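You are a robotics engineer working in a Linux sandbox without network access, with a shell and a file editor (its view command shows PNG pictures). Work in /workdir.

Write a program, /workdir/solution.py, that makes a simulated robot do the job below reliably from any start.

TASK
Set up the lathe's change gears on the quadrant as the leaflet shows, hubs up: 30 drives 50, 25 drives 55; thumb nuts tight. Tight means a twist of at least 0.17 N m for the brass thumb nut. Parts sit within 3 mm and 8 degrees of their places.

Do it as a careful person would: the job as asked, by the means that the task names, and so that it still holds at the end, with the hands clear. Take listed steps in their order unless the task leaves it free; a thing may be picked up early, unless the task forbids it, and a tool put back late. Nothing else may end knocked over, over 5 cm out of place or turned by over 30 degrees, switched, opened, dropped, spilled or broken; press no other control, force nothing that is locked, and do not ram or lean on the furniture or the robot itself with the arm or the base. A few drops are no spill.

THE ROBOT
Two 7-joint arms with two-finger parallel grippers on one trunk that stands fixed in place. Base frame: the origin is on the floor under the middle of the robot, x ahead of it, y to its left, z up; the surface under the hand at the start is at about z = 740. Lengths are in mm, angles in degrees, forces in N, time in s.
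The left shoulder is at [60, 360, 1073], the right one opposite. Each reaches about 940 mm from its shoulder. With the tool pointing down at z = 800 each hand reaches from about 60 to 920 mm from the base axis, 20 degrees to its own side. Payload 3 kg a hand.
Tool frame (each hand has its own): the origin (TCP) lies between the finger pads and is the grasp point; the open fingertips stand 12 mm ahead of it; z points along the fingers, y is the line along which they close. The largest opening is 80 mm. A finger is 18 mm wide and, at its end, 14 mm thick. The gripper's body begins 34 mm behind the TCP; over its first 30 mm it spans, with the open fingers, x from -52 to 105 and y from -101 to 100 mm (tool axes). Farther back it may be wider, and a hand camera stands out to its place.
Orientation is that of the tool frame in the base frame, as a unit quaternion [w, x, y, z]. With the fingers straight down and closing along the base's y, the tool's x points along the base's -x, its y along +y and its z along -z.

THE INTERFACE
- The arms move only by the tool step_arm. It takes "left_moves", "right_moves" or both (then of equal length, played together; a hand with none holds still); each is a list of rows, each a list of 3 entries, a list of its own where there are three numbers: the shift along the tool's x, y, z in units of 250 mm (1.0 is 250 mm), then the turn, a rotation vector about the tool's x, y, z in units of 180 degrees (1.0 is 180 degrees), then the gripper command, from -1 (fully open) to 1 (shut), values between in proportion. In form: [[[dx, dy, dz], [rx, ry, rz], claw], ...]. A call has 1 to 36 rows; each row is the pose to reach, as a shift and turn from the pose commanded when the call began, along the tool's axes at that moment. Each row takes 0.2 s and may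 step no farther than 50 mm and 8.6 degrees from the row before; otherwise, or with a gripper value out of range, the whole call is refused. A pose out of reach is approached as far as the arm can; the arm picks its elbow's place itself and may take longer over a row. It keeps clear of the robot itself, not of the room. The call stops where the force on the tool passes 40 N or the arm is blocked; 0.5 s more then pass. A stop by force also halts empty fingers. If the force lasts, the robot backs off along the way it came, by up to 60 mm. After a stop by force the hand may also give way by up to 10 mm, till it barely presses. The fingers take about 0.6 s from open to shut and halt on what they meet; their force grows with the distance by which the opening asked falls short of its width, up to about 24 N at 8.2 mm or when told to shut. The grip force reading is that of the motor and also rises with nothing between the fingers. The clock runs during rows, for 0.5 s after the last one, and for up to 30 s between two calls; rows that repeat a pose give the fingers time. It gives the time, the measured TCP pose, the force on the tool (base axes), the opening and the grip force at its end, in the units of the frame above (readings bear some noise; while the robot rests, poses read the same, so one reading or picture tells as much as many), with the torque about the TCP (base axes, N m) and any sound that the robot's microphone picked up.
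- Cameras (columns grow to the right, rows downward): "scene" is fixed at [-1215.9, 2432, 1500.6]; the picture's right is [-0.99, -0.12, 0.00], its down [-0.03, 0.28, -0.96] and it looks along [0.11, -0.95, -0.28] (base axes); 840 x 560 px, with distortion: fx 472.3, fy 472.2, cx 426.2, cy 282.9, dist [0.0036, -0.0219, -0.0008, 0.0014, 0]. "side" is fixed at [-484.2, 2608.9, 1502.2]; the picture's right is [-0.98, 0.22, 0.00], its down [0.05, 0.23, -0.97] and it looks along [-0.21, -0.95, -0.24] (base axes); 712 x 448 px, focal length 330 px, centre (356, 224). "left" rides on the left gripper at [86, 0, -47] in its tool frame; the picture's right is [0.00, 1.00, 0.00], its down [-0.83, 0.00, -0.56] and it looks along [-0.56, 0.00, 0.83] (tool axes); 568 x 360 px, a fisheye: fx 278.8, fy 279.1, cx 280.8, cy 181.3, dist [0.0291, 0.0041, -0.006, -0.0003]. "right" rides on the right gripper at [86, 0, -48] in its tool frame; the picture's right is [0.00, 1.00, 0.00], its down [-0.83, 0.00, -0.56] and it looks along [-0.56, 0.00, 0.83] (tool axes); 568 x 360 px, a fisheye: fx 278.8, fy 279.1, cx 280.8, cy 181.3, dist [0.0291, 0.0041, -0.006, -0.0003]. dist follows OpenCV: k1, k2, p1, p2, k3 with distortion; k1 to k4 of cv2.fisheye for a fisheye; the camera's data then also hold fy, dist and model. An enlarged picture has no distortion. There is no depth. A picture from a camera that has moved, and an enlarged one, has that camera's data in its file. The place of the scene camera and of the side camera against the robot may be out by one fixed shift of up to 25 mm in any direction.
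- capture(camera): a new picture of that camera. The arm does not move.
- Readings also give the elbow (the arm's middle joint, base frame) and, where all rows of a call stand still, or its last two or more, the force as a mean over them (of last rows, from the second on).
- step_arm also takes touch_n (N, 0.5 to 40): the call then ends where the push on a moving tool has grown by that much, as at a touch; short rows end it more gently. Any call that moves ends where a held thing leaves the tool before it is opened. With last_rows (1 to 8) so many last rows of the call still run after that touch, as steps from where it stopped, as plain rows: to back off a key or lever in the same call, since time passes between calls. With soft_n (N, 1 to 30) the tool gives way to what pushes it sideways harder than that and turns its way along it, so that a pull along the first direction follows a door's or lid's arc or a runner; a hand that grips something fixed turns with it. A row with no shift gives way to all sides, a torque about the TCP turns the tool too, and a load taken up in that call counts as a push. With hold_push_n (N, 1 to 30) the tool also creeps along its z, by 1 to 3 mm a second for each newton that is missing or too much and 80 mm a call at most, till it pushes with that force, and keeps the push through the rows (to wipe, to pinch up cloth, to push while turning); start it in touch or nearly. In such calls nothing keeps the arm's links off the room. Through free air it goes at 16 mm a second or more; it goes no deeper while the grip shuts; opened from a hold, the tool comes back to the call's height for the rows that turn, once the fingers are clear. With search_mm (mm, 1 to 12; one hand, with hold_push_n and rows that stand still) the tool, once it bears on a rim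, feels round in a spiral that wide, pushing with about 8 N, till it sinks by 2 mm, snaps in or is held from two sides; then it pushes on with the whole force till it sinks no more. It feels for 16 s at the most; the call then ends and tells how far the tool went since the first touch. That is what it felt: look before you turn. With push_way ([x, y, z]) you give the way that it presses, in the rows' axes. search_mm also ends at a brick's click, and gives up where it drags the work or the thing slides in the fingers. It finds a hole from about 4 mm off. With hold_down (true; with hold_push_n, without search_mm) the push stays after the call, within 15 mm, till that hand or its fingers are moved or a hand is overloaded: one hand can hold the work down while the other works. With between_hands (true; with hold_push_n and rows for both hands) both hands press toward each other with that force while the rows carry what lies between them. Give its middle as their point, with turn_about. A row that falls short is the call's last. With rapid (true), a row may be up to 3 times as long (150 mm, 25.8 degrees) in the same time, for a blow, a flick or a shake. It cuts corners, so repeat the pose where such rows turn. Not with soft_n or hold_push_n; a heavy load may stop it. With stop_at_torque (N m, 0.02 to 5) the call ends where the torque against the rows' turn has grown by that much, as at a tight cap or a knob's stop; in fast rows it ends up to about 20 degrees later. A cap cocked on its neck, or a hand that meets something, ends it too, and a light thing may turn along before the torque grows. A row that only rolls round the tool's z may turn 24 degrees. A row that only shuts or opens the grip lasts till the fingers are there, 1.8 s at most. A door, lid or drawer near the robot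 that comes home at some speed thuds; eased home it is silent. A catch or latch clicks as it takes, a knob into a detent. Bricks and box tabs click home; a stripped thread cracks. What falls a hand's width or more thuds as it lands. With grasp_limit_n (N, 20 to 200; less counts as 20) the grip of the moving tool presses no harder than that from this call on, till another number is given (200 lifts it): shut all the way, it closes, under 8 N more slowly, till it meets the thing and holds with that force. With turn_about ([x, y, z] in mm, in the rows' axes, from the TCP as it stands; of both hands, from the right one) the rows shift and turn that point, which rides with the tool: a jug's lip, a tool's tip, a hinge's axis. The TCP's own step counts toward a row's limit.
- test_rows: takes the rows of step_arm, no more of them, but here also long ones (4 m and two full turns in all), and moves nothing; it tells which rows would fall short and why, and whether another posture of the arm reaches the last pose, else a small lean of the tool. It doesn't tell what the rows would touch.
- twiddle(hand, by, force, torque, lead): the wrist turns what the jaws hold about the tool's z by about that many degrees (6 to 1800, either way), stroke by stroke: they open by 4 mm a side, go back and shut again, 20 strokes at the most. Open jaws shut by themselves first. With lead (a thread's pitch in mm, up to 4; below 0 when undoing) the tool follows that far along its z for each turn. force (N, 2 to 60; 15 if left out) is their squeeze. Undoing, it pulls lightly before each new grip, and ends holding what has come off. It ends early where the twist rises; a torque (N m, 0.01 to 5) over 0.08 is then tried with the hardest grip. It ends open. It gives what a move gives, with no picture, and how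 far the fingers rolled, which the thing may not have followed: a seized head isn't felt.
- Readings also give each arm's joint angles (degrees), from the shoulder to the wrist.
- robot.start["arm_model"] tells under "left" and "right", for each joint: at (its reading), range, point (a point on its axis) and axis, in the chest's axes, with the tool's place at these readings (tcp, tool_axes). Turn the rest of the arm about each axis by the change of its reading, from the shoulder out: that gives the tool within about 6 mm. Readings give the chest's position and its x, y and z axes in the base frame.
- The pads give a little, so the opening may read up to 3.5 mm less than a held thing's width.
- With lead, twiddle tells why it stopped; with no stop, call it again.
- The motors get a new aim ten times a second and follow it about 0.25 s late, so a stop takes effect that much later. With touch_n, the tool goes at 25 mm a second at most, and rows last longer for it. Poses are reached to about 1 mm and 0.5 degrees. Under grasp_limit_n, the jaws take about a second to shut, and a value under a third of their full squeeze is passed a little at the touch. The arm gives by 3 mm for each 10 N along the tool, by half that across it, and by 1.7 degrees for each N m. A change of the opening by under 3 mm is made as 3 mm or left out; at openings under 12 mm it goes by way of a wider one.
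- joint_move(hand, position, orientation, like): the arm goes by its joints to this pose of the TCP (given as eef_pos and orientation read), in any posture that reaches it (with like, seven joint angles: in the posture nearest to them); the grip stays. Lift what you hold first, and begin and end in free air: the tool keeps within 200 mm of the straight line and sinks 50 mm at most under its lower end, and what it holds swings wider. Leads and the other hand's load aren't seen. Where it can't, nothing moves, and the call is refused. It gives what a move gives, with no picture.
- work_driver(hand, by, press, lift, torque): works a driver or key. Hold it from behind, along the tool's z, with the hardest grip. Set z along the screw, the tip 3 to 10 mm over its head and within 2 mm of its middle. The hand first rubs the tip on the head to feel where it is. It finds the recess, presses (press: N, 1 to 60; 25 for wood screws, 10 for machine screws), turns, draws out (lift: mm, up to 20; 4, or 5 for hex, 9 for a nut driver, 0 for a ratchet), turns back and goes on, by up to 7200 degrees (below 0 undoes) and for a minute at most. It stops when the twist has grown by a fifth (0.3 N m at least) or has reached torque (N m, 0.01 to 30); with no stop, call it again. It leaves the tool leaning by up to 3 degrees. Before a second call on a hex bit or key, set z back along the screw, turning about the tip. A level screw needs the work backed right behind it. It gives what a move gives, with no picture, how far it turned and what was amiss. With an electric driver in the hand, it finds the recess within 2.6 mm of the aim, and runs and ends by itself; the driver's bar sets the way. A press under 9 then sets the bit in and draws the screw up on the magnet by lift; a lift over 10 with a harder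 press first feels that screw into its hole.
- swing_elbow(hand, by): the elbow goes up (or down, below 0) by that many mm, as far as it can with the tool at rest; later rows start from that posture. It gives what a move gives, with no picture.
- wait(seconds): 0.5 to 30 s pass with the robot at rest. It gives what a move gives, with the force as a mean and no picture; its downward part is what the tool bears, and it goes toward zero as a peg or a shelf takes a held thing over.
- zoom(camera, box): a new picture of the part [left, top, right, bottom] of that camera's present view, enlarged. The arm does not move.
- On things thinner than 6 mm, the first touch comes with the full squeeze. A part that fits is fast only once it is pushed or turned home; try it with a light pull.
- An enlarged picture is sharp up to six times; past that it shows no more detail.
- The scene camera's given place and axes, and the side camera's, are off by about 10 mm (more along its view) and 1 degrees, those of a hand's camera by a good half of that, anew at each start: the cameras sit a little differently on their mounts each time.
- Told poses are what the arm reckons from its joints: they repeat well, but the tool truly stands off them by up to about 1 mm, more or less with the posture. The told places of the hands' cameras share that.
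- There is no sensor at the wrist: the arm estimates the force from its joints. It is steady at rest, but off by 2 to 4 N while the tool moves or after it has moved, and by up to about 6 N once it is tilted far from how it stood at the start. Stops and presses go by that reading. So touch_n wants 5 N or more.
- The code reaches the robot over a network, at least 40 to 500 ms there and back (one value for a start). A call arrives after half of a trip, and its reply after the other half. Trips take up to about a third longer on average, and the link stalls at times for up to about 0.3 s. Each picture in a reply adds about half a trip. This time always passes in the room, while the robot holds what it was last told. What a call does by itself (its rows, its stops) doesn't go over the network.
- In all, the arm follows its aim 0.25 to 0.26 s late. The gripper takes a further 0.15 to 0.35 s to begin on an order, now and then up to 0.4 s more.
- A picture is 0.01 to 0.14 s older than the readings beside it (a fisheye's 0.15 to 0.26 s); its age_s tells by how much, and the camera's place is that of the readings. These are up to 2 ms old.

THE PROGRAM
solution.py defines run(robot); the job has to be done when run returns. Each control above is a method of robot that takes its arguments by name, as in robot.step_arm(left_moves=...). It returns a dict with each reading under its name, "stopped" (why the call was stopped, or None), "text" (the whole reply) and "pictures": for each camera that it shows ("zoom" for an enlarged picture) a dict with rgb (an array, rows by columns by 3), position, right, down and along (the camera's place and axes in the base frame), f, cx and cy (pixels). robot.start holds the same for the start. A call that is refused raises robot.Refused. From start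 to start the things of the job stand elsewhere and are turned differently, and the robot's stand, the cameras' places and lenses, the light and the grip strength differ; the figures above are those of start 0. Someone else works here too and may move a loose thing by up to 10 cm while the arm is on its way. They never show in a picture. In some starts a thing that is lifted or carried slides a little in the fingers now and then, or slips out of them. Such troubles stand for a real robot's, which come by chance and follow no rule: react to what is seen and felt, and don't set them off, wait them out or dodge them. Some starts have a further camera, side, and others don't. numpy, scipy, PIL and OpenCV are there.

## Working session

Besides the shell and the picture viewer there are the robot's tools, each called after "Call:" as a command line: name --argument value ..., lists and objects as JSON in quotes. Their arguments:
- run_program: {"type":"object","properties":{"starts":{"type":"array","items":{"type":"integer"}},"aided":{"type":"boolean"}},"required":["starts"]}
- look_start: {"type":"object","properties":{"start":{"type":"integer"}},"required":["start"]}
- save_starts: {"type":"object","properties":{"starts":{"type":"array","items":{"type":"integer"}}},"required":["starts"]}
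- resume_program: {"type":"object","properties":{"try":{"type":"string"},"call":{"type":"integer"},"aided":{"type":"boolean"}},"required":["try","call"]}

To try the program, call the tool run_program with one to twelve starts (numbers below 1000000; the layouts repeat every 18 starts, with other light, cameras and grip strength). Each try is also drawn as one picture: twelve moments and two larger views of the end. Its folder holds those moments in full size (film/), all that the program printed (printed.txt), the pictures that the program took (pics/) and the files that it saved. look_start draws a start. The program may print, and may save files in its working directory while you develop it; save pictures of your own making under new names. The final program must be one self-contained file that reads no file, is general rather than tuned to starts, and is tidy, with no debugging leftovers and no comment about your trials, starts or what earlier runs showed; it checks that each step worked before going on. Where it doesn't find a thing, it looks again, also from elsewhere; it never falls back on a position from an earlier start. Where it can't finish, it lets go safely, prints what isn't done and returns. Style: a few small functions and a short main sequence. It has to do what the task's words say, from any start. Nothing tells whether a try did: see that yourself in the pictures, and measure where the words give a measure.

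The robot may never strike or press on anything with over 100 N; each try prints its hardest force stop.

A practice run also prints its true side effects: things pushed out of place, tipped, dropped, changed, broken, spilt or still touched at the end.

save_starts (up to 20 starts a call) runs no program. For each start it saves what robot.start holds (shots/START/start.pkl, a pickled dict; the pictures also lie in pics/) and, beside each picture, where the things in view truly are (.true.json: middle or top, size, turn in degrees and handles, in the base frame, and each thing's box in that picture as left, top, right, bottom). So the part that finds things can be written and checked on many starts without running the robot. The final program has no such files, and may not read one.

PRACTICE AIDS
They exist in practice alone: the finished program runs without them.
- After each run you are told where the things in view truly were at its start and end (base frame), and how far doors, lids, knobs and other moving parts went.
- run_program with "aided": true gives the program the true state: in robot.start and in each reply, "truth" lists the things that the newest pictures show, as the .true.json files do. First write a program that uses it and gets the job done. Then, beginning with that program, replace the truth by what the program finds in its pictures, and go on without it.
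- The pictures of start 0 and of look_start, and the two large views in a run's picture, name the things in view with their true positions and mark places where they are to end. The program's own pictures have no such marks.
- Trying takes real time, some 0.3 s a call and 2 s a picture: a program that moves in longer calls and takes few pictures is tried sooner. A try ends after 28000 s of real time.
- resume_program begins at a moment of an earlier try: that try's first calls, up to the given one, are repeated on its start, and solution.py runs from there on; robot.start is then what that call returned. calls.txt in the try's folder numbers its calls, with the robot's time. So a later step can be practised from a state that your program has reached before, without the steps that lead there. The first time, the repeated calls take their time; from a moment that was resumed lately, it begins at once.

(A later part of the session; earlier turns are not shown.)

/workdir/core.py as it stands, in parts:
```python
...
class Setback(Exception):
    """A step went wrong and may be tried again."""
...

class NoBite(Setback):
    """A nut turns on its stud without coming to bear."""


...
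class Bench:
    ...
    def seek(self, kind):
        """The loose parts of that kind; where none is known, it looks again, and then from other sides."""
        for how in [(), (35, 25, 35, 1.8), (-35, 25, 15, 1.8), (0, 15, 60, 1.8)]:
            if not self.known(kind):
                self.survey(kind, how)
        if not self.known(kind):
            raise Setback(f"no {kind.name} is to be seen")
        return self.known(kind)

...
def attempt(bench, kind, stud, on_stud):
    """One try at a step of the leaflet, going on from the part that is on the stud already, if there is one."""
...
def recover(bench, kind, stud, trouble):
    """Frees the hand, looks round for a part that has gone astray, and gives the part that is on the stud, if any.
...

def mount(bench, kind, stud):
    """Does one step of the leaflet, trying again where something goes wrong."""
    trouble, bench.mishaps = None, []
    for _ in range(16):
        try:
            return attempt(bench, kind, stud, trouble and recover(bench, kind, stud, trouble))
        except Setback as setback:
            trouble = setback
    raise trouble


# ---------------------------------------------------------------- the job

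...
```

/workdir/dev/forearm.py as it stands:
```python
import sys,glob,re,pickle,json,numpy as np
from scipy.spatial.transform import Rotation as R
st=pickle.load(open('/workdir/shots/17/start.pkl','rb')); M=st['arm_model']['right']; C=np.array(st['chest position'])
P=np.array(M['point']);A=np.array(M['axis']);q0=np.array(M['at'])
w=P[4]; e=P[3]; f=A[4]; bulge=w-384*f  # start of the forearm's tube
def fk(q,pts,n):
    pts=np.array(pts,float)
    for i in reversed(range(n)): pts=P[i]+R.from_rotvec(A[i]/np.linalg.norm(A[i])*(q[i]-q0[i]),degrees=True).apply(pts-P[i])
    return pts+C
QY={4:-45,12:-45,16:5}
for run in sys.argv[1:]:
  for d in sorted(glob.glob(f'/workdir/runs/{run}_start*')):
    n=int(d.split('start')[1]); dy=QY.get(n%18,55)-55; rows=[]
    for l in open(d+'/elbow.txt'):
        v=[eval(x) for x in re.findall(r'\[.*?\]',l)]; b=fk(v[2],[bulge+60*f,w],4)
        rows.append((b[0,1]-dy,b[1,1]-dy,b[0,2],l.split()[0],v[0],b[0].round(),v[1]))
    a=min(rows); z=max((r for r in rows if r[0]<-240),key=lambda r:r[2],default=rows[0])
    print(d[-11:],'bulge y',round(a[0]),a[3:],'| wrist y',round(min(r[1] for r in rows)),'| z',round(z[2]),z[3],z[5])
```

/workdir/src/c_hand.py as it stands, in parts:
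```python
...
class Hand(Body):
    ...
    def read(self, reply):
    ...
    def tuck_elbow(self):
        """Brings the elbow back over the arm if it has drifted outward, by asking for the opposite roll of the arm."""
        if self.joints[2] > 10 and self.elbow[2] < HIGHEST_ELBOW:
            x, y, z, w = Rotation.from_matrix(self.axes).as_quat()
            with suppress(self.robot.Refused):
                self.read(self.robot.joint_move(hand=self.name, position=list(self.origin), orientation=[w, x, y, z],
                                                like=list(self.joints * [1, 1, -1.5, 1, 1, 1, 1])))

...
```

Call:
run_program --starts '[32]'

```text
start 32: the program ran to its end; ended at 40 s after 10 calls; force stops 0; side effects: none; picture: runs/042_start32/film.png
truly, at the start (base frame, mm): twenty five tooth gear middle [671.0, -94.0, 757.0], turned -57.0 degrees; thirty tooth gear middle [603.0, 357.0, 757.0], turned -130.0 degrees; fifty tooth gear middle [728.0, 327.0, 757.0], turned -166.0 degrees; fifty five tooth gear middle [753.0, -221.0, 757.0], turned 144.0 degrees; bronze spacer middle [747.0, 181.0, 757.0], turned -94.0 degrees; bronze spacer middle [772.0, 135.0, 757.0], turned 21.0 degrees; black stud washer middle [585.0, 260.0, 759.0], turned -90.0 degrees; black stud washer middle [585.0, 200.0, 759.0], turned -90.0 degrees; black stud washer middle [585.0, 140.0, 759.0], turned -90.0 degrees; brass thumb nut middle [578.0, 13.0, 755.0], turned 14.0 degrees; brass thumb nut middle [595.0, -133.0, 755.0], turned 171.0 degrees; brass thumb nut middle [526.0, -35.0, 751.0], turned -102.0 degrees; gear quadrant middle [690.0, 55.0, 790.0], turned -90.0 degrees; gear kit board middle [670.0, 55.0, 751.0], turned -90.0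 degrees; forty tooth gear middle [645.0, -195.0, 757.0], turned -90.0 degrees
truly, at the end (base frame, mm): twenty five tooth gear middle [671.0, -94.0, 757.0], turned -57.0 degrees; thirty tooth gear middle [603.0, 357.0, 757.0], turned -130.0 degrees; fifty tooth gear middle [728.0, 327.0, 757.0], turned -166.0 degrees; fifty five tooth gear middle [753.0, -221.0, 757.0], turned 144.0 degrees; bronze spacer middle [747.0, 181.0, 757.0], turned -94.0 degrees; bronze spacer middle [772.0, 135.0, 757.0], turned 21.0 degrees; black stud washer middle [585.0, 260.0, 759.0], turned -90.0 degrees; black stud washer middle [585.0, 200.0, 759.0], turned -90.0 degrees; black stud washer middle [585.0, 140.0, 759.0], turned -90.0 degrees; brass thumb nut middle [578.0, 13.0, 755.0], turned 14.0 degrees; brass thumb nut middle [595.0, -133.0, 755.0], turned 171.0 degrees; brass thumb nut middle [526.0, -35.0, 751.0], turned -102.0 degrees; forty tooth gear middle [645.0, -195.0, 757.0], turned -90.0 degrees; yellow duster middle [678.0, 525.0, 766.0], its own corners [[654.0, 479.0, 741.0], [568.0, 539.0, 744.0], [713.0, 518.0, 810.0], [729.0, 438.0, 747.0]], 19% lying open; gear leaflet middle [930.0, -35.0, 873.0], turned -90.0 degrees; gear quadrant middle [690.0, 55.0, 790.0], turned -90.0 degrees
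[ 680. -200.  900.] [ 292.1 -380.9 1301.9] [-16.8  32.8  34.4 105.7 -23.9  49.   29.4]
  -> [ 681. -200.  900.] [ 266.9 -283.  1313.8] [ 24.3  28.1 -10.7 106.3   6.9  46.3   9.9]
[ 749. -345.  875.] [ 318.  -327.1 1270.9] [ 11.   38.3 -11.4  93.3   9.3  49.4  -4.2]
  -> [ 749. -345.  875.] [ 318.  -327.1 1270.9] [ 11.   38.3 -11.4  93.3   9.3  49.4  -4.2]
[686.  52. 910.] [ 306. -215. 1231.] [ 28.5  46.6   7.   72.8  -6.1  60.8 -43.6]
  -> [686.  52. 910.] [ 306. -215. 1231.] [ 28.5  46.6   7.   72.8  -6.1  60.8 -43.6]
[685.  52. 910.] [ 246.  -161.1 1254. ] [ 53.4  42.6 -21.8  87.3  -3.9  41.5  61. ]
  -> [685.  52. 910.] [ 246.  -161.1 1254. ] [ 53.4  42.6 -21.8  87.3  -3.9  41.5  61. ]
[560. -39. 900.] [ 252.2 -217.9 1295. ] [ 37.   32.5  -1.5  95.7  -9.4  75.  -20. ]
  -> [560. -39. 900.] [ 252.2 -217.9 1295. ] [ 37.   32.5  -1.5  95.7  -9.4  75.  -20. ]
[ 620. -140.  900.] [ 255.1 -276.9 1320.9] [ 28.3  26.2 -13.9 109.2  36.4  58.1  52.4]
  -> [ 620. -140.  900.] [ 255.1 -276.9 1320.9] [ 28.3  26.2 -13.9 109.2  36.4  58.1  52.4]
[ 560. -100.  866.] [ 238.  -239.9 1319. ] [ 34.8  26.5  -1.9 112.7 -23.9  57.4 -41. ]
  -> [ 560. -100.  866.] [ 238.  -239.9 1319. ] [ 34.8  26.5  -1.9 112.7 -23.9  57.4 -41. ]
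[ 750. -345.  876.] [ 316.8 -319.  1270.1] [ 13.6  38.6 -14.6  93.5  12.   49.1  -5.7]
  -> [ 750. -345.  876.] [ 316.8 -319.  1270.1] [ 13.6  38.6 -14.6  93.5  12.   49.1  -5.7]
```

```bash
cd /workdir && python3 - <<'EOF'
p='src/c_hand.py'; s=open(p).read()
s=s.replace("[1, 1, -1.5, 1, 1, 1, 1]","[1, 1, -1, 1, 1, 1, 1]")
open(p,'w').write(s)
p='src/a_head.py'; s=open(p).read()
s=s.replace('''class NoBite(Setback):''','''class Missing(Setback):
    """A part is nowhere to be seen on the bench."""


class NoBite(Setback):''')
open(p,'w').write(s)
p='src/d_bench.py'; s=open(p).read()
s=s.replace('raise Setback(f"no {kind.name} is to be seen")','raise Missing(f"no {kind.name} is to be seen")')
open(p,'w').write(s)
p='src/e_job.py'; s=open(p).read()
old=s[s.index("def mount("):s.index("# ---------------------------------------------------------------- the job")]
new='''def mount(bench, kind, stud):
    """Does one step of the leaflet, trying again where something goes wrong."""
    troubles, bench.mishaps = [], []
    while len(troubles) < 16 and sum(isinstance(trouble, Missing) for trouble in troubles) < 2:
        try:
            return attempt(bench, kind, stud, recover(bench, kind, stud, troubles[-1]) if troubles else None)
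        except Setback as trouble:
            troubles.append(trouble)
    raise troubles[-1]


'''
s=s.replace(old,new)
open(p,'w').write(s)
EOF
./build.sh dev/log.py; awk 'length>120' core.py
cat sum.py
```

```text
import sys,glob,re
for d in sorted(glob.glob(f'runs/{sys.argv[1]}_start*'),key=lambda s:int(s.split('start')[1])):
    L=open((glob.glob(d+'/log.txt')+[d+'/printed.txt'])[0]).read().split('\n'); n=int(d.split('start')[1]); print('##',d,'L%d'%(n%18)); step=''; tw=[]; ins=[]; pk=[]; sg=[]
    for i,l in enumerate(L):
        m=re.match(r'\[(\d+) (\d+)s\] *(.*)',l); b=m.group(3) if m else l
        if m: call=m.group(1)
        if b.startswith('== STEP'): step=b[8:]
        elif not m and l.strip(): print('  !',call,step,'->',l[:200])
        elif 'twiddle' in b:
            t=re.search(r"'torque': ([\d.]+).*?} ?([-\d.]+)",b); ok='torque asked' in b
            tw.append(f"{t.group(1)[1:]}{'+' if ok else '-'}{int(float(t.group(2)))}")
            st=re.search(r'\] [\d.]+ (.*?) \[',b).group(1)
            if st.strip() and not ok or '[]' not in b: print('  *',call,b[:260])
        elif b.startswith('INSPECT') and 'None' not in b:
            ins.append(re.search(r'([-\d.e]+) *\]',b).group(1))
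            if 'nut' in b: tw.append('|')
        elif b.startswith('picked'): w=b.split(); pk.append(f"{w[1][0]}{w[3]}"+(f"/{w[5]}" if abs(int(w[5]))>1 else ''))
        elif b.startswith('sight'):
            v=[float(x) for x in re.findall(r'-?\d+\.\d*',b)]
            if max(map(abs,v[:2]))>0.8: sg.append((call,v))
        elif b.startswith('*') and ('changed by as much' not in b or '[]' not in b): print('  *',call,b[:260])
        elif b.startswith('feel') and float(b.split()[1])>(3.4 if 'nut' in step else 2): print('  f',call,step,b[:120])
        elif b.startswith('wring'): tw.append('W')
        elif b.startswith('END'): print('  END',m.group(1),m.group(2)+'s',b)
    print('  picks',' '.join(pk)); print('  rise',' '.join(ins)); print('  twist',' '.join(tw))
    if sg: print('  sight',sg)
    E=[eval(re.findall(r'\[.*?\]',l)[1]) for l in open(d+'/elbow.txt')]; print('  right elbow min y',min(e[1] for e in E),'max z',max(e[2] for e in E))
```

Call:
run_program --starts '[37,38,40,41,42,43,45,46,47,48]'

```text
start 37: the program ran to its end; ended at 1163 s after 309 calls; force stops 0; side effects: none; picture: runs/043_start37/film.png
truly, at the start (base frame, mm): twenty five tooth gear middle [641.0, -118.0, 757.0], turned 103.0 degrees; thirty tooth gear middle [724.0, 206.0, 757.0], turned 178.0 degrees; fifty tooth gear middle [565.0, 337.0, 757.0], turned 132.0 degrees; fifty five tooth gear middle [778.0, -246.0, 757.0], turned 39.0 degrees; bronze spacer middle [777.0, 119.0, 757.0], turned -100.0 degrees; bronze spacer middle [764.0, 295.0, 757.0], turned 165.0 degrees; black stud washer middle [585.0, 260.0, 759.0], turned -90.0 degrees; black stud washer middle [585.0, 200.0, 759.0], turned -90.0 degrees; black stud washer middle [585.0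, 140.0, 759.0], turned -90.0 degrees; brass thumb nut middle [499.0, 15.0, 746.0], turned 17.0 degrees; brass thumb nut middle [500.0, -46.0, 746.0], turned 113.0 degrees; brass thumb nut middle [599.0, 67.0, 755.0], turned 32.0 degrees; forty tooth gear middle [645.0, -195.0, 757.0], turned -90.0 degrees; gear quadrant middle [690.0, 55.0, 790.0], turned -90.0 degrees; gear kit board middle [670.0, 55.0, 751.0], turned -90.0 degrees; yellow duster middle [678.0, 525.0, 766.0], its own corners [[653.0, 480.0, 741.0], [568.0, 539.0, 744.0], [713.0, 518.0, 810.0], [729.0, 438.0, 747.0]], 19% lying open
truly, at the end (base frame, mm): twenty five tooth gear middle [704.0, 55.0, 806.0], turned 143.0 degrees; thirty tooth gear middle [684.0, 101.0, 789.0], turned 177.0 degrees; fifty tooth gear middle [704.0, 55.0, 789.0], turned 81.0 degrees; fifty five tooth gear middle [683.0, 10.0, 806.0], turned 42.0 degrees; bronze spacer middle [683.0, 100.0, 806.0], turned -80.0 degrees; bronze spacer middle [683.0, 9.0, 789.0], turned 173.0 degrees; black stud washer middle [683.0, 9.0, 817.0], turned -84.0 degrees; black stud washer middle [704.0, 54.0, 817.0], turned -80.0 degrees; black stud washer middle [684.0, 101.0, 817.0], turned -140.0 degrees; brass thumb nut middle [704.0, 55.0, 825.0], turned 42.0 degrees; brass thumb nut middle [684.0, 101.0, 825.0], turned 71.0 degrees; brass thumb nut middle [683.0, 9.0, 825.0], turned 53.0 degrees; forty tooth gear middle [645.0, -195.0, 757.0], turned -90.0 degrees; yellow duster middle [678.0, 525.0, 766.0], its own corners [[653.0, 480.0, 741.0], [568.0, 539.0, 744.0], [713.0, 518.0, 810.0], [729.0, 438.0, 747.0]], 19% lying open; gear quadrant middle [690.0, 55.0, 790.0], turned -91.0 degrees; gear leaflet middle [931.0, 39.0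, 873.0], turned -91.0 degrees

start 38: the program ran to its end; ended at 1259 s after 309 calls; force stops 0; side effects: none; picture: runs/043_start38/film.png
truly, at the start (base frame, mm): twenty five tooth gear middle [690.0, -78.0, 757.0], turned -102.0 degrees; thirty tooth gear middle [684.0, 328.0, 757.0], turned -154.0 degrees; fifty tooth gear middle [767.0, 363.0, 757.0], turned -89.0 degrees; fifty five tooth gear middle [790.0, -195.0, 757.0], turned -90.0 degrees; bronze spacer middle [784.0, 261.0, 757.0], turned 13.0 degrees; bronze spacer middle [672.0, 267.0, 757.0], turned 175.0 degrees; black stud washer middle [635.0, 260.0, 759.0], turned -90.0 degrees; black stud washer middle [635.0, 200.0, 759.0], turned -90.0 degrees; black stud washer middle [635.0, 140.0, 759.0], turned -90.0 degrees; brass thumb nut middle [619.0, -153.0, 755.0], turned 178.0 degrees; brass thumb nut middle [506.0, -22.0, 746.0], turned -146.0 degrees; brass thumb nut middle [552.0, 116.0, 746.0], turned 122.0 degrees; gear kit board middle [720.0, 55.0, 751.0], turned -90.0 degrees; gear quadrant middle [740.0, 55.0, 790.0], turned -90.0 degrees; forty tooth gear middle [695.0, -195.0, 757.0], turned -90.0 degrees; yellow duster middle [728.0, 525.0, 766.0], its own corners [[703.0, 480.0, 741.0], [618.0, 539.0, 744.0], [763.0, 518.0, 810.0], [779.0, 438.0, 747.0]], 19% lying open
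truly, at the end (base frame, mm): twenty five tooth gear middle [754.0, 56.0, 806.0], turned -41.0 degrees; thirty tooth gear middle [733.0, 101.0, 789.0], turned -150.0 degrees; fifty tooth gear middle [754.0, 55.0, 789.0], turned -140.0 degrees; fifty five tooth gear middle [732.0, 10.0, 806.0], turned -98.0 degrees; bronze spacer middle [732.0, 10.0, 789.0], turned 19.0 degrees; bronze spacer middle [733.0, 101.0, 806.0], turned -178.0 degrees; black stud washer middle [732.0, 10.0, 817.0], turned -87.0 degrees; black stud washer middle [732.0, 101.0, 817.0], turned -80.0 degrees; black stud washer middle [754.0, 56.0, 817.0], turned -77.0 degrees; brass thumb nut middle [732.0, 10.0, 825.0], turned 151.0 degrees; brass thumb nut middle [733.0, 101.0, 825.0], turned -111.0 degrees; brass thumb nut middle [754.0, 55.0, 825.0], turned 144.0 degrees; forty tooth gear middle [695.0, -195.0, 757.0], turned -90.0 degrees; yellow duster middle [728.0, 525.0, 766.0], its own corners [[703.0, 480.0, 741.0], [618.0, 539.0, 744.0], [763.0, 518.0, 810.0], [779.0, 438.0, 747.0]], 19% lying open; gear quadrant middle [740.0, 56.0, 790.0], turned -91.0 degrees; gear kit board middle [720.0, 55.0, 751.0], turned -90.0 degrees

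start 40: the program ran to its end; ended at 1322 s after 322 calls; force stops 0; side effects: none; picture: runs/043_start40/film.png
truly, at the start (base frame, mm): twenty five tooth gear middle [678.0, -185.0, 757.0], turned 112.0 degrees; thirty tooth gear middle [568.0, 239.0, 757.0], turned -166.0 degrees; fifty tooth gear middle [740.0, 205.0, 757.0], turned -90.0 degrees; fifty five tooth gear middle [740.0, -318.0, 757.0], turned 139.0 degrees; bronze spacer middle [543.0, 104.0, 757.0], turned 10.0 degrees; bronze spacer middle [785.0, 33.0, 757.0], turned 84.0 degrees; black stud washer middle [585.0, 160.0, 759.0], turned -90.0 degrees; black stud washer middle [585.0, 100.0, 759.0], turned -90.0 degrees; black stud washer middle [585.0, 40.0, 759.0], turned -90.0 degrees; brass thumb nut middle [426.0, -166.0, 746.0], turned -113.0 degrees; brass thumb nut middle [565.0, -140.0, 755.0], turned 61.0 degrees; brass thumb nut middle [537.0, -223.0, 755.0], turned -160.0 degrees; forty tooth gear middle [645.0, -295.0, 757.0], turned -90.0 degrees; gear quadrant middle [690.0, -45.0, 790.0], turned -90.0 degrees; gear kit board middle [670.0, -45.0, 751.0], turned -90.0 degrees; yellow duster middle [678.0, 425.0, 766.0], its own corners [[654.0, 380.0, 741.0], [568.0, 439.0, 744.0], [713.0, 418.0, 810.0], [729.0, 338.0, 747.0]], 19% lying open
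truly, at the end (base frame, mm): twenty five tooth gear middle [704.0, -45.0, 806.0], turned 71.0 degrees; thirty tooth gear middle [684.0, 0.0, 789.0], turned -150.0 degrees; fifty tooth gear middle [705.0, -45.0, 789.0], turned -126.0 degrees; fifty five tooth gear middle [683.0, -90.0, 806.0], turned 146.0 degrees; bronze spacer middle [682.0, -91.0, 789.0], turned 38.0 degrees; black stud washer middle [684.0, 1.0, 817.0], turned -141.0 degrees; black stud washer middle [683.0, -90.0, 817.0], turned -138.0 degrees; black stud washer middle [705.0, -45.0, 817.0], turned -65.0 degrees; brass thumb nut middle [705.0, -45.0, 825.0], turned -151.0 degrees; brass thumb nut middle [683.0, -91.0, 825.0], turned 26.0 degrees; brass thumb nut middle [684.0, 1.0, 825.0], turned 173.0 degrees; forty tooth gear middle [645.0, -295.0, 757.0], turned -90.0 degrees; gear quadrant middle [691.0, -45.0, 790.0], turned -91.0 degrees; yellow duster middle [678.0, 425.0, 766.0], its own corners [[654.0, 380.0, 741.0], [568.0, 439.0, 744.0], [713.0, 418.0, 810.0], [729.0, 338.0, 747.0]], 19% lying open; gear kit board middle [670.0, -45.0, 751.0], turned -90.0 degrees; gear leaflet middle [921.0, -36.0, 873.0], turned -89.0 degrees
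Trying again: the 30 tooth gear is not between the fingers.

start 41: the program ran to its end; ended at 1208 s after 329 calls; force stops 0; side effects: none; picture: runs/043_start41/film.png
truly, at the start (base frame, mm): twenty five tooth gear middle [718.0, -132.0, 757.0], turned -61.0 degrees; thirty tooth gear middle [667.0, 355.0, 757.0], turned 151.0 degrees; fifty tooth gear middle [823.0, 330.0, 757.0], turned -155.0 degrees; fifty five tooth gear middle [808.0, -235.0, 757.0], turned 115.0 degrees; bronze spacer middle [825.0, 160.0, 757.0], turned 137.0 degrees; bronze spacer middle [823.0, 109.0, 757.0], turned 173.0 degrees; black stud washer middle [635.0, 260.0, 759.0], turned -90.0 degrees; black stud washer middle [635.0, 200.0, 759.0], turned -90.0 degrees; black stud washer middle [635.0, 140.0, 759.0], turned -90.0 degrees; brass thumb nut middle [596.0, 97.0, 755.0], turned 170.0 degrees; brass thumb nut middle [571.0, -112.0, 746.0], turned 108.0 degrees; brass thumb nut middle [545.0, 22.0, 746.0], turned 65.0 degrees; gear kit board middle [720.0, 55.0, 751.0], turned -90.0 degrees; gear quadrant middle [740.0, 55.0, 790.0], turned -90.0 degrees; forty tooth gear middle [695.0, -195.0, 757.0], turned -90.0 degrees
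truly, at the end (base frame, mm): twenty five tooth gear middle [753.0, 55.0, 806.0], turned -37.0 degrees; thirty tooth gear middle [733.0, 101.0, 789.0], turned 134.0 degrees; fifty tooth gear middle [754.0, 55.0, 789.0], turned 156.0 degrees; fifty five tooth gear middle [732.0, 10.0, 806.0], turned 111.0 degrees; bronze spacer middle [732.0, 10.0, 789.0], turned 145.0 degrees; bronze spacer middle [732.0, 101.0, 806.0], turned -168.0 degrees; black stud washer middle [732.0, 10.0, 817.0], turned -87.0 degrees; black stud washer middle [732.0, 101.0, 817.0], turned -82.0 degrees; black stud washer middle [754.0, 55.0, 817.0], turned -77.0 degrees; brass thumb nut middle [754.0, 55.0, 825.0], turned -172.0 degrees; brass thumb nut middle [732.0, 10.0, 825.0], turned 101.0 degrees; brass thumb nut middle [733.0, 101.0, 825.0], turned 95.0 degrees; forty tooth gear middle [695.0, -195.0, 757.0], turned -90.0 degrees; yellow duster middle [728.0, 525.0, 766.0], its own corners [[703.0, 480.0, 741.0], [618.0, 539.0, 744.0], [763.0, 518.0, 810.0], [779.0, 438.0, 747.0]], 19% lying open; gear quadrant middle [740.0, 55.0, 790.0], turned -90.0 degrees; gear kit board middle [720.0, 55.0, 751.0], turned -90.0 degrees
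Trying again: the 25 tooth gear needs a better hold.

start 42: the program ran to its end; ended at 1206 s after 311 calls; force stops 0; side effects: none; picture: runs/043_start42/film.png
truly, at the start (base frame, mm): twenty five tooth gear middle [757.0, -82.0, 757.0], turned -175.0 degrees; thirty tooth gear middle [626.0, 328.0, 757.0], turned 92.0 degrees; fifty tooth gear middle [749.0, 347.0, 757.0], turned 72.0 degrees; fifty five tooth gear middle [732.0, -222.0, 757.0], turned -85.0 degrees; bronze spacer middle [502.0, 171.0, 748.0], turned 124.0 degrees; bronze spacer middle [679.0, 237.0, 757.0], turned -113.0 degrees; black stud washer middle [585.0, 260.0, 759.0], turned -90.0 degrees; black stud washer middle [585.0, 200.0, 759.0], turned -90.0 degrees; black stud washer middle [585.0, 140.0, 759.0], turned -90.0 degrees; brass thumb nut middle [504.0, -197.0, 746.0], turned 94.0 degrees; brass thumb nut middle [524.0, -133.0, 750.0], turned -101.0 degrees; brass thumb nut middle [563.0, 79.0, 755.0], turned 124.0 degrees; forty tooth gear middle [645.0, -195.0, 757.0], turned -90.0 degrees; gear quadrant middle [690.0, 55.0, 790.0], turned -90.0 degrees; gear kit board middle [670.0, 55.0, 751.0], turned -90.0 degrees
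truly, at the end (base frame, mm): twenty five tooth gear middle [704.0, 55.0, 806.0], turned -167.0 degrees; thirty tooth gear middle [683.0, 101.0, 789.0], turned 91.0 degrees; fifty tooth gear middle [704.0, 55.0, 789.0], turned 25.0 degrees; fifty five tooth gear middle [682.0, 10.0, 806.0], turned -85.0 degrees; bronze spacer middle [683.0, 101.0, 806.0], turned 147.0 degrees; bronze spacer middle [682.0, 10.0, 789.0], turned -102.0 degrees; black stud washer middle [682.0, 10.0, 817.0], turned -83.0 degrees; black stud washer middle [704.0, 55.0, 817.0], turned -80.0 degrees; black stud washer middle [683.0, 101.0, 817.0], turned -140.0 degrees; brass thumb nut middle [683.0, 101.0, 825.0], turned 66.0 degrees; brass thumb nut middle [682.0, 10.0, 825.0], turned -112.0 degrees; brass thumb nut middle [704.0, 55.0, 825.0], turned 144.0 degrees; forty tooth gear middle [645.0, -195.0, 757.0], turned -90.0 degrees; yellow duster middle [678.0, 525.0, 766.0], its own corners [[653.0, 480.0, 741.0], [568.0, 539.0, 744.0], [713.0, 518.0, 810.0], [729.0, 438.0, 747.0]], 19% lying open; gear quadrant middle [690.0, 55.0, 790.0], turned -91.0 degrees; gear kit board middle [670.0, 55.0, 751.0], turned -90.0 degrees

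start 43: the program ran to its end; ended at 1155 s after 309 calls; force stops 0; side effects: none; picture: runs/043_start43/film.png
truly, at the start (base frame, mm): twenty five tooth gear middle [614.0, -105.0, 757.0], turned 58.0 degrees; thirty tooth gear middle [781.0, 198.0, 757.0], turned 80.0 degrees; fifty tooth gear middle [743.0, 354.0, 757.0], turned 113.0 degrees; fifty five tooth gear middle [752.0, -175.0, 757.0], turned -156.0 degrees; bronze spacer middle [719.0, 221.0, 757.0], turned 124.0 degrees; bronze spacer middle [596.0, 364.0, 757.0], turned 23.0 degrees; black stud washer middle [585.0, 260.0, 759.0], turned -90.0 degrees; black stud washer middle [585.0, 200.0, 759.0], turned -90.0 degrees; black stud washer middle [585.0, 140.0, 759.0], turned -90.0 degrees; brass thumb nut middle [568.0, 55.0, 755.0], turned -74.0 degrees; brass thumb nut middle [567.0, -195.0, 755.0], turned -30.0 degrees; brass thumb nut middle [541.0, -128.0, 755.0], turned -172.0 degrees; gear kit board middle [670.0, 55.0, 751.0], turned -90.0 degrees; gear quadrant middle [690.0, 55.0, 790.0], turned -90.0 degrees; yellow duster middle [678.0, 525.0, 766.0], its own corners [[654.0, 479.0, 741.0], [568.0, 539.0, 744.0], [713.0, 518.0, 810.0], [729.0, 438.0, 747.0]], 19% lying open; forty tooth gear middle [645.0, -195.0, 757.0], turned -90.0 degrees
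truly, at the end (base frame, mm): twenty five tooth gear middle [703.0, 55.0, 806.0], turned 97.0 degrees; thirty tooth gear middle [683.0, 101.0, 789.0], turned 91.0 degrees; fifty tooth gear middle [704.0, 55.0, 789.0], turned 54.0 degrees; fifty five tooth gear middle [682.0, 10.0, 806.0], turned -160.0 degrees; bronze spacer middle [682.0, 10.0, 789.0], turned 135.0 degrees; bronze spacer middle [683.0, 101.0, 806.0], turned 18.0 degrees; black stud washer middle [682.0, 9.0, 817.0], turned -83.0 degrees; black stud washer middle [704.0, 55.0, 817.0], turned -80.0 degrees; black stud washer middle [682.0, 101.0, 817.0], turned -137.0 degrees; brass thumb nut middle [683.0, 101.0, 825.0], turned -50.0 degrees; brass thumb nut middle [682.0, 10.0, 825.0], turned -52.0 degrees; brass thumb nut middle [704.0, 55.0, 825.0], turned -136.0 degrees; forty tooth gear middle [645.0, -195.0, 757.0], turned -90.0 degrees; yellow duster middle [678.0, 525.0, 766.0], its own corners [[654.0, 479.0, 741.0], [568.0, 539.0, 744.0], [713.0, 518.0, 810.0], [729.0, 438.0, 747.0]], 19% lying open; polishing board middle [830.0, -195.0, 524.0], turned -90.0 degrees; gear quadrant middle [690.0, 55.0, 790.0], turned -91.0 degrees

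start 45: the program ran to its end; ended at 1289 s after 345 calls; force stops 0; side effects: none; picture: runs/043_start45/film.png
truly, at the start (base frame, mm): twenty five tooth gear middle [781.0, 7.0, 757.0], turned -7.0 degrees; thirty tooth gear middle [605.0, 364.0, 757.0], turned -66.0 degrees; fifty tooth gear middle [758.0, 257.0, 757.0], turned -40.0 degrees; fifty five tooth gear middle [757.0, -188.0, 757.0], turned -58.0 degrees; bronze spacer middle [639.0, 241.0, 757.0], turned -124.0 degrees; bronze spacer middle [631.0, 194.0, 757.0], turned -42.0 degrees; black stud washer middle [585.0, 260.0, 759.0], turned -90.0 degrees; black stud washer middle [585.0, 200.0, 759.0], turned -90.0 degrees; black stud washer middle [585.0, 140.0, 759.0], turned -90.0 degrees; brass thumb nut middle [496.0, 38.0, 746.0], turned 90.0 degrees; brass thumb nut middle [500.0, -64.0, 746.0], turned 129.0 degrees; brass thumb nut middle [591.0, 97.0, 755.0], turned -77.0 degrees; forty tooth gear middle [645.0, -195.0, 757.0], turned -90.0 degrees; gear quadrant middle [690.0, 55.0, 790.0], turned -90.0 degrees; gear kit board middle [670.0, 55.0, 751.0], turned -90.0 degrees
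truly, at the end (base frame, mm): twenty five tooth gear middle [704.0, 55.0, 806.0], turned -36.0 degrees; thirty tooth gear middle [683.0, 100.0, 789.0], turned -104.0 degrees; fifty tooth gear middle [704.0, 54.0, 789.0], turned -90.0 degrees; fifty five tooth gear middle [682.0, 9.0, 806.0], turned -66.0 degrees; bronze spacer middle [683.0, 101.0, 806.0], turned -112.0 degrees; bronze spacer middle [682.0, 9.0, 789.0], turned 5.0 degrees; black stud washer middle [704.0, 54.0, 817.0], turned -84.0 degrees; black stud washer middle [682.0, 100.0, 817.0], turned -80.0 degrees; black stud washer middle [682.0, 9.0, 817.0], turned -59.0 degrees; brass thumb nut middle [683.0, 100.0, 825.0], turned 123.0 degrees; brass thumb nut middle [682.0, 9.0, 825.0], turned -174.0 degrees; brass thumb nut middle [704.0, 55.0, 825.0], turned -54.0 degrees; forty tooth gear middle [645.0, -195.0, 757.0], turned -90.0 degrees; yellow duster middle [678.0, 525.0, 766.0], its own corners [[654.0, 479.0, 741.0], [568.0, 539.0, 744.0], [713.0, 518.0, 810.0], [729.0, 438.0, 747.0]], 19% lying open; gear quadrant middle [690.0, 55.0, 790.0], turned -90.0 degrees; gear leaflet middle [928.0, 34.0, 873.0], turned -88.0 degrees
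Trying again: the 30 tooth gear is not between the fingers.
Trying again: the thumb nut is not between the fingers.

start 46: the program ran to its end; ended at 1231 s after 315 calls; force stops 0; side effects: none; picture: runs/043_start46/film.png
truly, at the start (base frame, mm): twenty five tooth gear middle [683.0, -97.0, 757.0], turned 137.0 degrees; thirty tooth gear middle [835.0, 135.0, 757.0], turned 94.0 degrees; fifty tooth gear middle [783.0, 293.0, 757.0], turned -176.0 degrees; fifty five tooth gear middle [828.0, -207.0, 757.0], turned 178.0 degrees; bronze spacer middle [691.0, 289.0, 757.0], turned 97.0 degrees; bronze spacer middle [660.0, 341.0, 757.0], turned -139.0 degrees; black stud washer middle [635.0, 260.0, 759.0], turned -90.0 degrees; black stud washer middle [635.0, 200.0, 759.0], turned -90.0 degrees; black stud washer middle [635.0, 140.0, 759.0], turned -90.0 degrees; brass thumb nut middle [556.0, 122.0, 746.0], turned -86.0 degrees; brass thumb nut middle [636.0, 40.0, 755.0], turned 15.0 degrees; brass thumb nut middle [566.0, -5.0, 746.0], turned 176.0 degrees; gear kit board middle [720.0, 55.0, 751.0], turned -90.0 degrees; gear quadrant middle [740.0, 55.0, 790.0], turned -90.0 degrees; forty tooth gear middle [695.0, -195.0, 757.0], turned -90.0 degrees
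truly, at the end (base frame, mm): twenty five tooth gear middle [754.0, 55.0, 806.0], turned -177.0 degrees; thirty tooth gear middle [733.0, 100.0, 789.0], turned 107.0 degrees; fifty tooth gear middle [754.0, 55.0, 789.0], turned 137.0 degrees; fifty five tooth gear middle [732.0, 9.0, 806.0], turned 174.0 degrees; bronze spacer middle [732.0, 9.0, 789.0], turned 104.0 degrees; bronze spacer middle [733.0, 100.0, 806.0], turned -147.0 degrees; black stud washer middle [732.0, 9.0, 817.0], turned -87.0 degrees; black stud washer middle [733.0, 100.0, 817.0], turned -80.0 degrees; black stud washer middle [754.0, 55.0, 817.0], turned -76.0 degrees; brass thumb nut middle [754.0, 55.0, 825.0], turned -77.0 degrees; brass thumb nut middle [733.0, 100.0, 825.0], turned 32.0 degrees; brass thumb nut middle [732.0, 9.0, 825.0], turned 168.0 degrees; forty tooth gear middle [695.0, -195.0, 757.0], turned -90.0 degrees; yellow duster middle [728.0, 525.0, 766.0], its own corners [[704.0, 479.0, 741.0], [618.0, 539.0, 744.0], [763.0, 518.0, 810.0], [779.0, 438.0, 747.0]], 19% lying open; gear quadrant middle [740.0, 55.0, 790.0], turned -91.0 degrees; gear kit board middle [720.0, 55.0, 751.0], turned -90.0 degrees

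start 47: the program ran to its end; ended at 1127 s after 306 calls; force stops 0; side effects: none; picture: runs/043_start47/film.png
truly, at the start (base frame, mm): twenty five tooth gear middle [644.0, -112.0, 757.0], turned 154.0 degrees; thirty tooth gear middle [758.0, 284.0, 757.0], turned 117.0 degrees; fifty tooth gear middle [719.0, 364.0, 757.0], turned -77.0 degrees; fifty five tooth gear middle [730.0, -239.0, 757.0], turned -79.0 degrees; bronze spacer middle [683.0, 294.0, 757.0], turned -90.0 degrees; bronze spacer middle [603.0, 355.0, 757.0], turned 34.0 degrees; black stud washer middle [585.0, 260.0, 759.0], turned -90.0 degrees; black stud washer middle [585.0, 200.0, 759.0], turned -90.0 degrees; black stud washer middle [585.0, 140.0, 759.0], turned -90.0 degrees; brass thumb nut middle [536.0, 84.0, 755.0], turned 165.0 degrees; brass thumb nut middle [499.0, -56.0, 746.0], turned -162.0 degrees; brass thumb nut middle [602.0, -24.0, 755.0], turned -93.0 degrees; gear quadrant middle [690.0, 55.0, 790.0], turned -90.0 degrees; gear kit board middle [670.0, 55.0, 751.0], turned -90.0 degrees; yellow duster middle [678.0, 525.0, 766.0], its own corners [[654.0, 479.0, 741.0], [568.0, 539.0, 744.0], [713.0, 518.0, 810.0], [729.0, 438.0, 747.0]], 19% lying open; forty tooth gear middle [645.0, -195.0, 757.0], turned -90.0 degrees
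truly, at the end (base frame, mm): twenty five tooth gear middle [704.0, 55.0, 806.0], turned -178.0 degrees; thirty tooth gear middle [683.0, 101.0, 789.0], turned 125.0 degrees; fifty tooth gear middle [704.0, 55.0, 789.0], turned -132.0 degrees; fifty five tooth gear middle [682.0, 9.0, 806.0], turned -81.0 degrees; bronze spacer middle [683.0, 100.0, 806.0], turned -82.0 degrees; bronze spacer middle [682.0, 9.0, 789.0], turned 36.0 degrees; black stud washer middle [682.0, 9.0, 817.0], turned -85.0 degrees; black stud washer middle [704.0, 54.0, 817.0], turned -75.0 degrees; black stud washer middle [682.0, 100.0, 817.0], turned -135.0 degrees; brass thumb nut middle [704.0, 55.0, 825.0], turned 119.0 degrees; brass thumb nut middle [683.0, 100.0, 825.0], turned -132.0 degrees; brass thumb nut middle [682.0, 9.0, 825.0], turned -85.0 degrees; forty tooth gear middle [645.0, -195.0, 757.0], turned -90.0 degrees; yellow duster middle [678.0, 525.0, 766.0], its own corners [[654.0, 479.0, 741.0], [568.0, 539.0, 744.0], [713.0, 518.0, 810.0], [729.0, 438.0, 747.0]], 19% lying open; gear leaflet middle [926.0, 25.0, 873.0], turned -92.0 degrees; gear quadrant middle [690.0, 55.0, 790.0], turned -90.0 degrees
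Trying again: the spacer is not between the fingers.

start 48: the program ran to its end; ended at 1454 s after 345 calls; force stops 0; side effects: none; picture: runs/043_start48/film.png
truly, at the start (base frame, mm): twenty five tooth gear middle [658.0, -227.0, 757.0], turned -79.0 degrees; thirty tooth gear middle [653.0, 180.0, 757.0], turned -89.0 degrees; fifty tooth gear middle [748.0, 196.0, 757.0], turned 96.0 degrees; fifty five tooth gear middle [736.0, -320.0, 757.0], turned 2.0 degrees; bronze spacer middle [667.0, 257.0, 757.0], turned -40.0 degrees; bronze spacer middle [591.0, 222.0, 757.0], turned 63.0 degrees; black stud washer middle [585.0, 160.0, 759.0], turned -90.0 degrees; black stud washer middle [585.0, 100.0, 759.0], turned -90.0 degrees; black stud washer middle [585.0, 40.0, 759.0], turned -90.0 degrees; brass thumb nut middle [506.0, -114.0, 746.0], turned -40.0 degrees; brass thumb nut middle [530.0, 0.0, 752.0], turned -126.0 degrees; brass thumb nut middle [588.0, -258.0, 755.0], turned 136.0 degrees; forty tooth gear middle [645.0, -295.0, 757.0], turned -90.0 degrees; gear quadrant middle [690.0, -45.0, 790.0], turned -90.0 degrees; gear kit board middle [670.0, -45.0, 751.0], turned -90.0 degrees; yellow duster middle [678.0, 425.0, 766.0], its own corners [[654.0, 380.0, 741.0], [568.0, 439.0, 744.0], [713.0, 418.0, 810.0], [729.0, 338.0, 747.0]], 19% lying open
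truly, at the end (base frame, mm): twenty five tooth gear middle [704.0, -45.0, 806.0], turned -91.0 degrees; thirty tooth gear middle [683.0, 1.0, 789.0], turned -74.0 degrees; fifty tooth gear middle [704.0, -45.0, 789.0], turned 51.0 degrees; fifty five tooth gear middle [683.0, -91.0, 806.0], turned 4.0 degrees; bronze spacer middle [684.0, 1.0, 806.0], turned -38.0 degrees; bronze spacer middle [683.0, -91.0, 789.0], turned 78.0 degrees; black stud washer middle [704.0, -45.0, 817.0], turned -140.0 degrees; black stud washer middle [682.0, -90.0, 817.0], turned -139.0 degrees; black stud washer middle [684.0, 0.0, 817.0], turned -63.0 degrees; brass thumb nut middle [704.0, -45.0, 825.0], turned -71.0 degrees; brass thumb nut middle [683.0, -90.0, 825.0], turned -109.0 degrees; brass thumb nut middle [684.0, 1.0, 825.0], turned 117.0 degrees; forty tooth gear middle [645.0, -295.0, 757.0], turned -90.0 degrees; gear leaflet middle [925.0, -77.0, 873.0], turned -89.0 degrees; gear quadrant middle [690.0, -45.0, 790.0], turned -91.0 degrees; yellow duster middle [678.0, 425.0, 766.0], its own corners [[654.0, 380.0, 741.0], [568.0, 439.0, 744.0], [713.0, 418.0, 810.0], [729.0, 338.0, 747.0]], 19% lying open
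Trying again: the thumb nut needs a better hold.
```

```bash
cd /workdir; python3 sum.py 043 | cut -c1-220; python3 dev/forearm.py 043
```

```text
## runs/043_start37 L1
  f 175 washer spindle feel 3.1 [682.61 100.83 825.16] off [-0.31  0.67  3.04] F [-0.7, -1.2, 5.0]
  END 309 1163s END cpu 59
  picks l0 l-4 l-4 l-20 l-40 r8 r44 l-16 l-12 r36 l-32 l-28
  rise 0.8 1.26 0.66 0.39 0.95 0.55 0.66 1.29 1.08 1.52 1.69 1.06
  twist .1-970 .1-900 .1+261 .27-60 W .18+2 | .1-1100 .1-940 .1+87 .27-60 W .18+2 | .1-960 .1-900 .1+301 .27-60 W .18+18 |
  sight [('69', [1.16, 0.74, 0.1, 0.04])]
  right elbow min y -359.0 max z 1384.0
## runs/043_start38 L2
  END 309 1259s END cpu 62
  picks l-4 l-8 l0 l-8 l-60 r12 l-16 l-20 l-8 l-40 l-28 r20
  rise 0.14 0.3 0.22 0.05 0.63 0.27 0.6 0.73 0.64 1.21 1.02 0.84
  twist .1-1100 .1-930 .1+126 .27-60 W .18+2 | .1-950 .1-900 .1+312 .27-60 W .18+17 | .1-980 .1-900 .1+261 .27-60 W .18+2 |
  right elbow min y -356.1 max z 1374.0
## runs/043_start40 L4
  ! 66 30 tooth gear spindle -> Trying again: the 30 tooth gear is not between the fingers.
  END 322 1322s END cpu 67
  picks l-16 l-28 l-12 l-20/-3 r40 r4 r44 l-32 r40 r16 r28 r24
  rise 0.75 1.05 0.49 0.77 0.19 0.32 1.17 1.2 0.69 1.49 1.16 1.05
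  twist .1-810 .1-900 .1+441 .27-60 W .18+17 | .1-990 .1-900 .1+261 .27-60 W .18+2 | .1-820 .1-900 .1+441 .27-60 W .18+2 |
  right elbow min y -365.3 max z 1387.1
## runs/043_start41 L5
  ! 138 25 tooth gear middle -> Trying again: the 25 tooth gear needs a better hold.
  END 329 1208s END cpu 66
  picks l16 l-8 l-4 l-20/-6 r20 l-44 r8 l-16 l-20 l-8 l-36 l-24 r0
  rise 0.66 0.55 0.63 0.46 0.66 -0. 0.92 1.11 0.89 0.66 0.71 0.83
  twist .1-950 .1-900 .1+302 .27-60 W .18+2 | .1-950 .1-900 .1+301 .27-60 W .18+2 | .1-980 .1-900 .1+261 .27-60 W .18+2 |
  right elbow min y -348.0 max z 1372.9
## runs/043_start42 L6
  END 311 1206s END cpu 59
  picks l-4 l-12 l0 l-24 r-8 r12 r44 l-16 l-12 r20 l-28 r0/-24
  rise 0.73 0.72 0.67 0.71 0.67 0.59 0.94 1.01 1.59 1.35 1.1 1.13
  twist .1-970 .1-900 .1+261 .27-60 W .18+2 | .1-950 .1-910 .1+286 .27-60 W .18-40 .18+2 | .1-990 .1-900 .1+261 .27-60 W .18+2 |
  right elbow min y -356.0 max z 1384.0
## runs/043_start43 L7
  END 309 1155s END cpu 60
  picks l-12 l-12 l0 l0 l-40 r16 r40 l-16 l-12 l-32 l-44 r20
  rise 0.84 0.61 0.44 0.85 0.69 -0.14 0.57 0.79 0.67 1.3 1.35 0.69
  twist .1-1100 .1-940 .1+87 .27-60 W .18+2 | .1-960 .1-900 .1+286 .27-60 W .18+0 | .1-990 .1-900 .1+261 .27-60 W .18+2 |
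  right elbow min y -377.9 max z 1381.9
## runs/043_start45 L9
  * 67 * step_arm left [605.1, 364.6, 824.3] [-1.0, 1.2, -1.5] 0.0 stopped in row 4 (left hand): the held thing left the tool; the commanded pose is now the  []
  ! 67 30 tooth gear spindle -> Trying again: the 30 tooth gear is not between the fingers.
  * 301 * step_arm right [499.9, -63.6, 866.2] [-0.3, -0.4, -0.1] 0.0 stopped in row 9 (right hand): the held thing left the tool; the commanded pose is now the []
  ! 301 thumb nut leadscrew -> Trying again: the thumb nut is not between the fingers.
  END 345 1289s END cpu 76
  picks l32 l-48 l-8 l-12 r28/-6 r12 l-16 l-12 l-36 l-36 l-28 l-44
  rise 0.4 0.76 0.6 0.35 0.65 0.57 0.9 0.51 1.07 0.74 0.89 0.96
  twist .1-960 .1-900 .1+301 .27-60 W .18+11 | .1-960 .1-900 .1+261 .27-60 W .18+2 | .1-960 .1-900 .1+286 .27-60 W .18+2 |
  right elbow min y -378.0 max z 1383.9
## runs/043_start46 L10
  END 315 1232s END cpu 64
  picks l-16/-6 l-8 l-4 l8 l-48 r12 l-16 l-19 l-8 l-28 l-16 r0
  rise 0.68 0.54 0.08 0.83 0.24 -0.39 1.09 1.26 1.18 1.31 0.93 0.92
  twist .1-940 .1-910 .1+301 .27-60 W .18-40 .18+2 | .1-1100 .1-930 .1+87 .27-60 W .18-40 .18+18 | .1-980 .1-900 .1+260 .27-60 W .18-40 .18+11 |
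  right elbow min y -349.0 max z 1373.9
## runs/043_start47 L11
  ! 82 spacer leadscrew -> Trying again: the spacer is not between the fingers.
  END 306 1127s END cpu 68
  picks l-8 l-4 l0 l-8 r24 r12 r44 l-16 l-12 l-32 r44 l-20
  rise 0.68 0.7 0.66 0.35 0.32 0.46 0.92 0.85 0.59 1.24 0.98 0.49
  twist .1-1100 .1-940 .1+87 .27+30 | .1-800 .1-900 .1+431 .27+2 | .1-960 .1-900 .1+261 .27-60 W .18+2 |
  right elbow min y -382.0 max z 1384.0
## runs/043_start48 L12
  ! 287 thumb nut leadscrew -> Trying again: the thumb nut needs a better hold.
  END 345 1454s END cpu 65
  picks l-16 l-16 l-12 l-8 r12 r4 l-32 r44 r40 r12 r20 r1/-24 l-36
  rise 0.81 0.69 0.85 0.68 0.14 0.13 1.05 0.61 0.77 0.94 1.03 1.24
  twist .1-990 .1-900 .1+261 .27-60 W .18+2 | .1-990 .1-900 .1+260 .27-60 W .18-40 .18-50 .18+2 | .1-1100 .1-940 .1+87 .27-60 W .18-40 .18-50 .18-60 .1+2 .27-60 W .18+1 |
  right elbow min y -361.1 max z 1382.1
043_start37 bulge y -358 ('2', [749.5, -345.4, 875.1], array([ 418., -358., 1295.]), [318.1, -359.0, 1273.0]) | wrist y -350 | z 1414 56 [ 236. -271. 1414.]
043_start38 bulge y -345 ('309', [750.4, -345.0, 875.3], array([ 418., -345., 1295.]), [318.9, -347.9, 1272.1]) | wrist y -345 | z 1406 58 [ 262. -263. 1406.]
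043_start40 bulge y -264 ('11', [750.0, -345.1, 875.2], array([ 418., -364., 1295.]), [318.9, -365.3, 1272.0]) | wrist y -250 | z 1295 2 [ 418. -364. 1295.]
043_start41 bulge y -345 ('329', [750.5, -344.9, 876.6], array([ 418., -345., 1296.]), [317.9, -348.0, 1273.0]) | wrist y -345 | z 1406 57 [ 262. -261. 1406.]
043_start42 bulge y -346 ('311', [749.1, -345.5, 874.7], array([ 417., -346., 1296.]), [318.0, -349.0, 1273.0]) | wrist y -345 | z 1413 55 [ 238. -272. 1413.]
043_start43 bulge y -360 ('1', [680.1, -199.9, 899.6], array([ 390., -360., 1321.]), [291.0, -377.9, 1302.9]) | wrist y -346 | z 1413 56 [ 241. -267. 1413.]
043_start45 bulge y -361 ('1', [680.0, -200.3, 900.1], array([ 390., -361., 1321.]), [291.1, -378.0, 1302.9]) | wrist y -344 | z 1413 57 [ 237. -270. 1413.]
043_start46 bulge y -346 ('315', [749.9, -345.1, 875.3], array([ 418., -346., 1295.]), [318.0, -349.0, 1272.2]) | wrist y -345 | z 1406 59 [ 261. -261. 1406.]
043_start47 bulge y -365 ('1', [679.9, -199.9, 899.8], array([ 391., -365., 1319.]), [291.8, -382.0, 1301.9]) | wrist y -346 | z 1414 57 [ 237. -271. 1414.]
043_start48 bulge y -260 ('11', [750.0, -346.0, 875.2], array([ 418., -360., 1295.]), [318.9, -361.0, 1272.2]) | wrist y -250 | z 1295 2 [ 418. -360. 1295.]
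```

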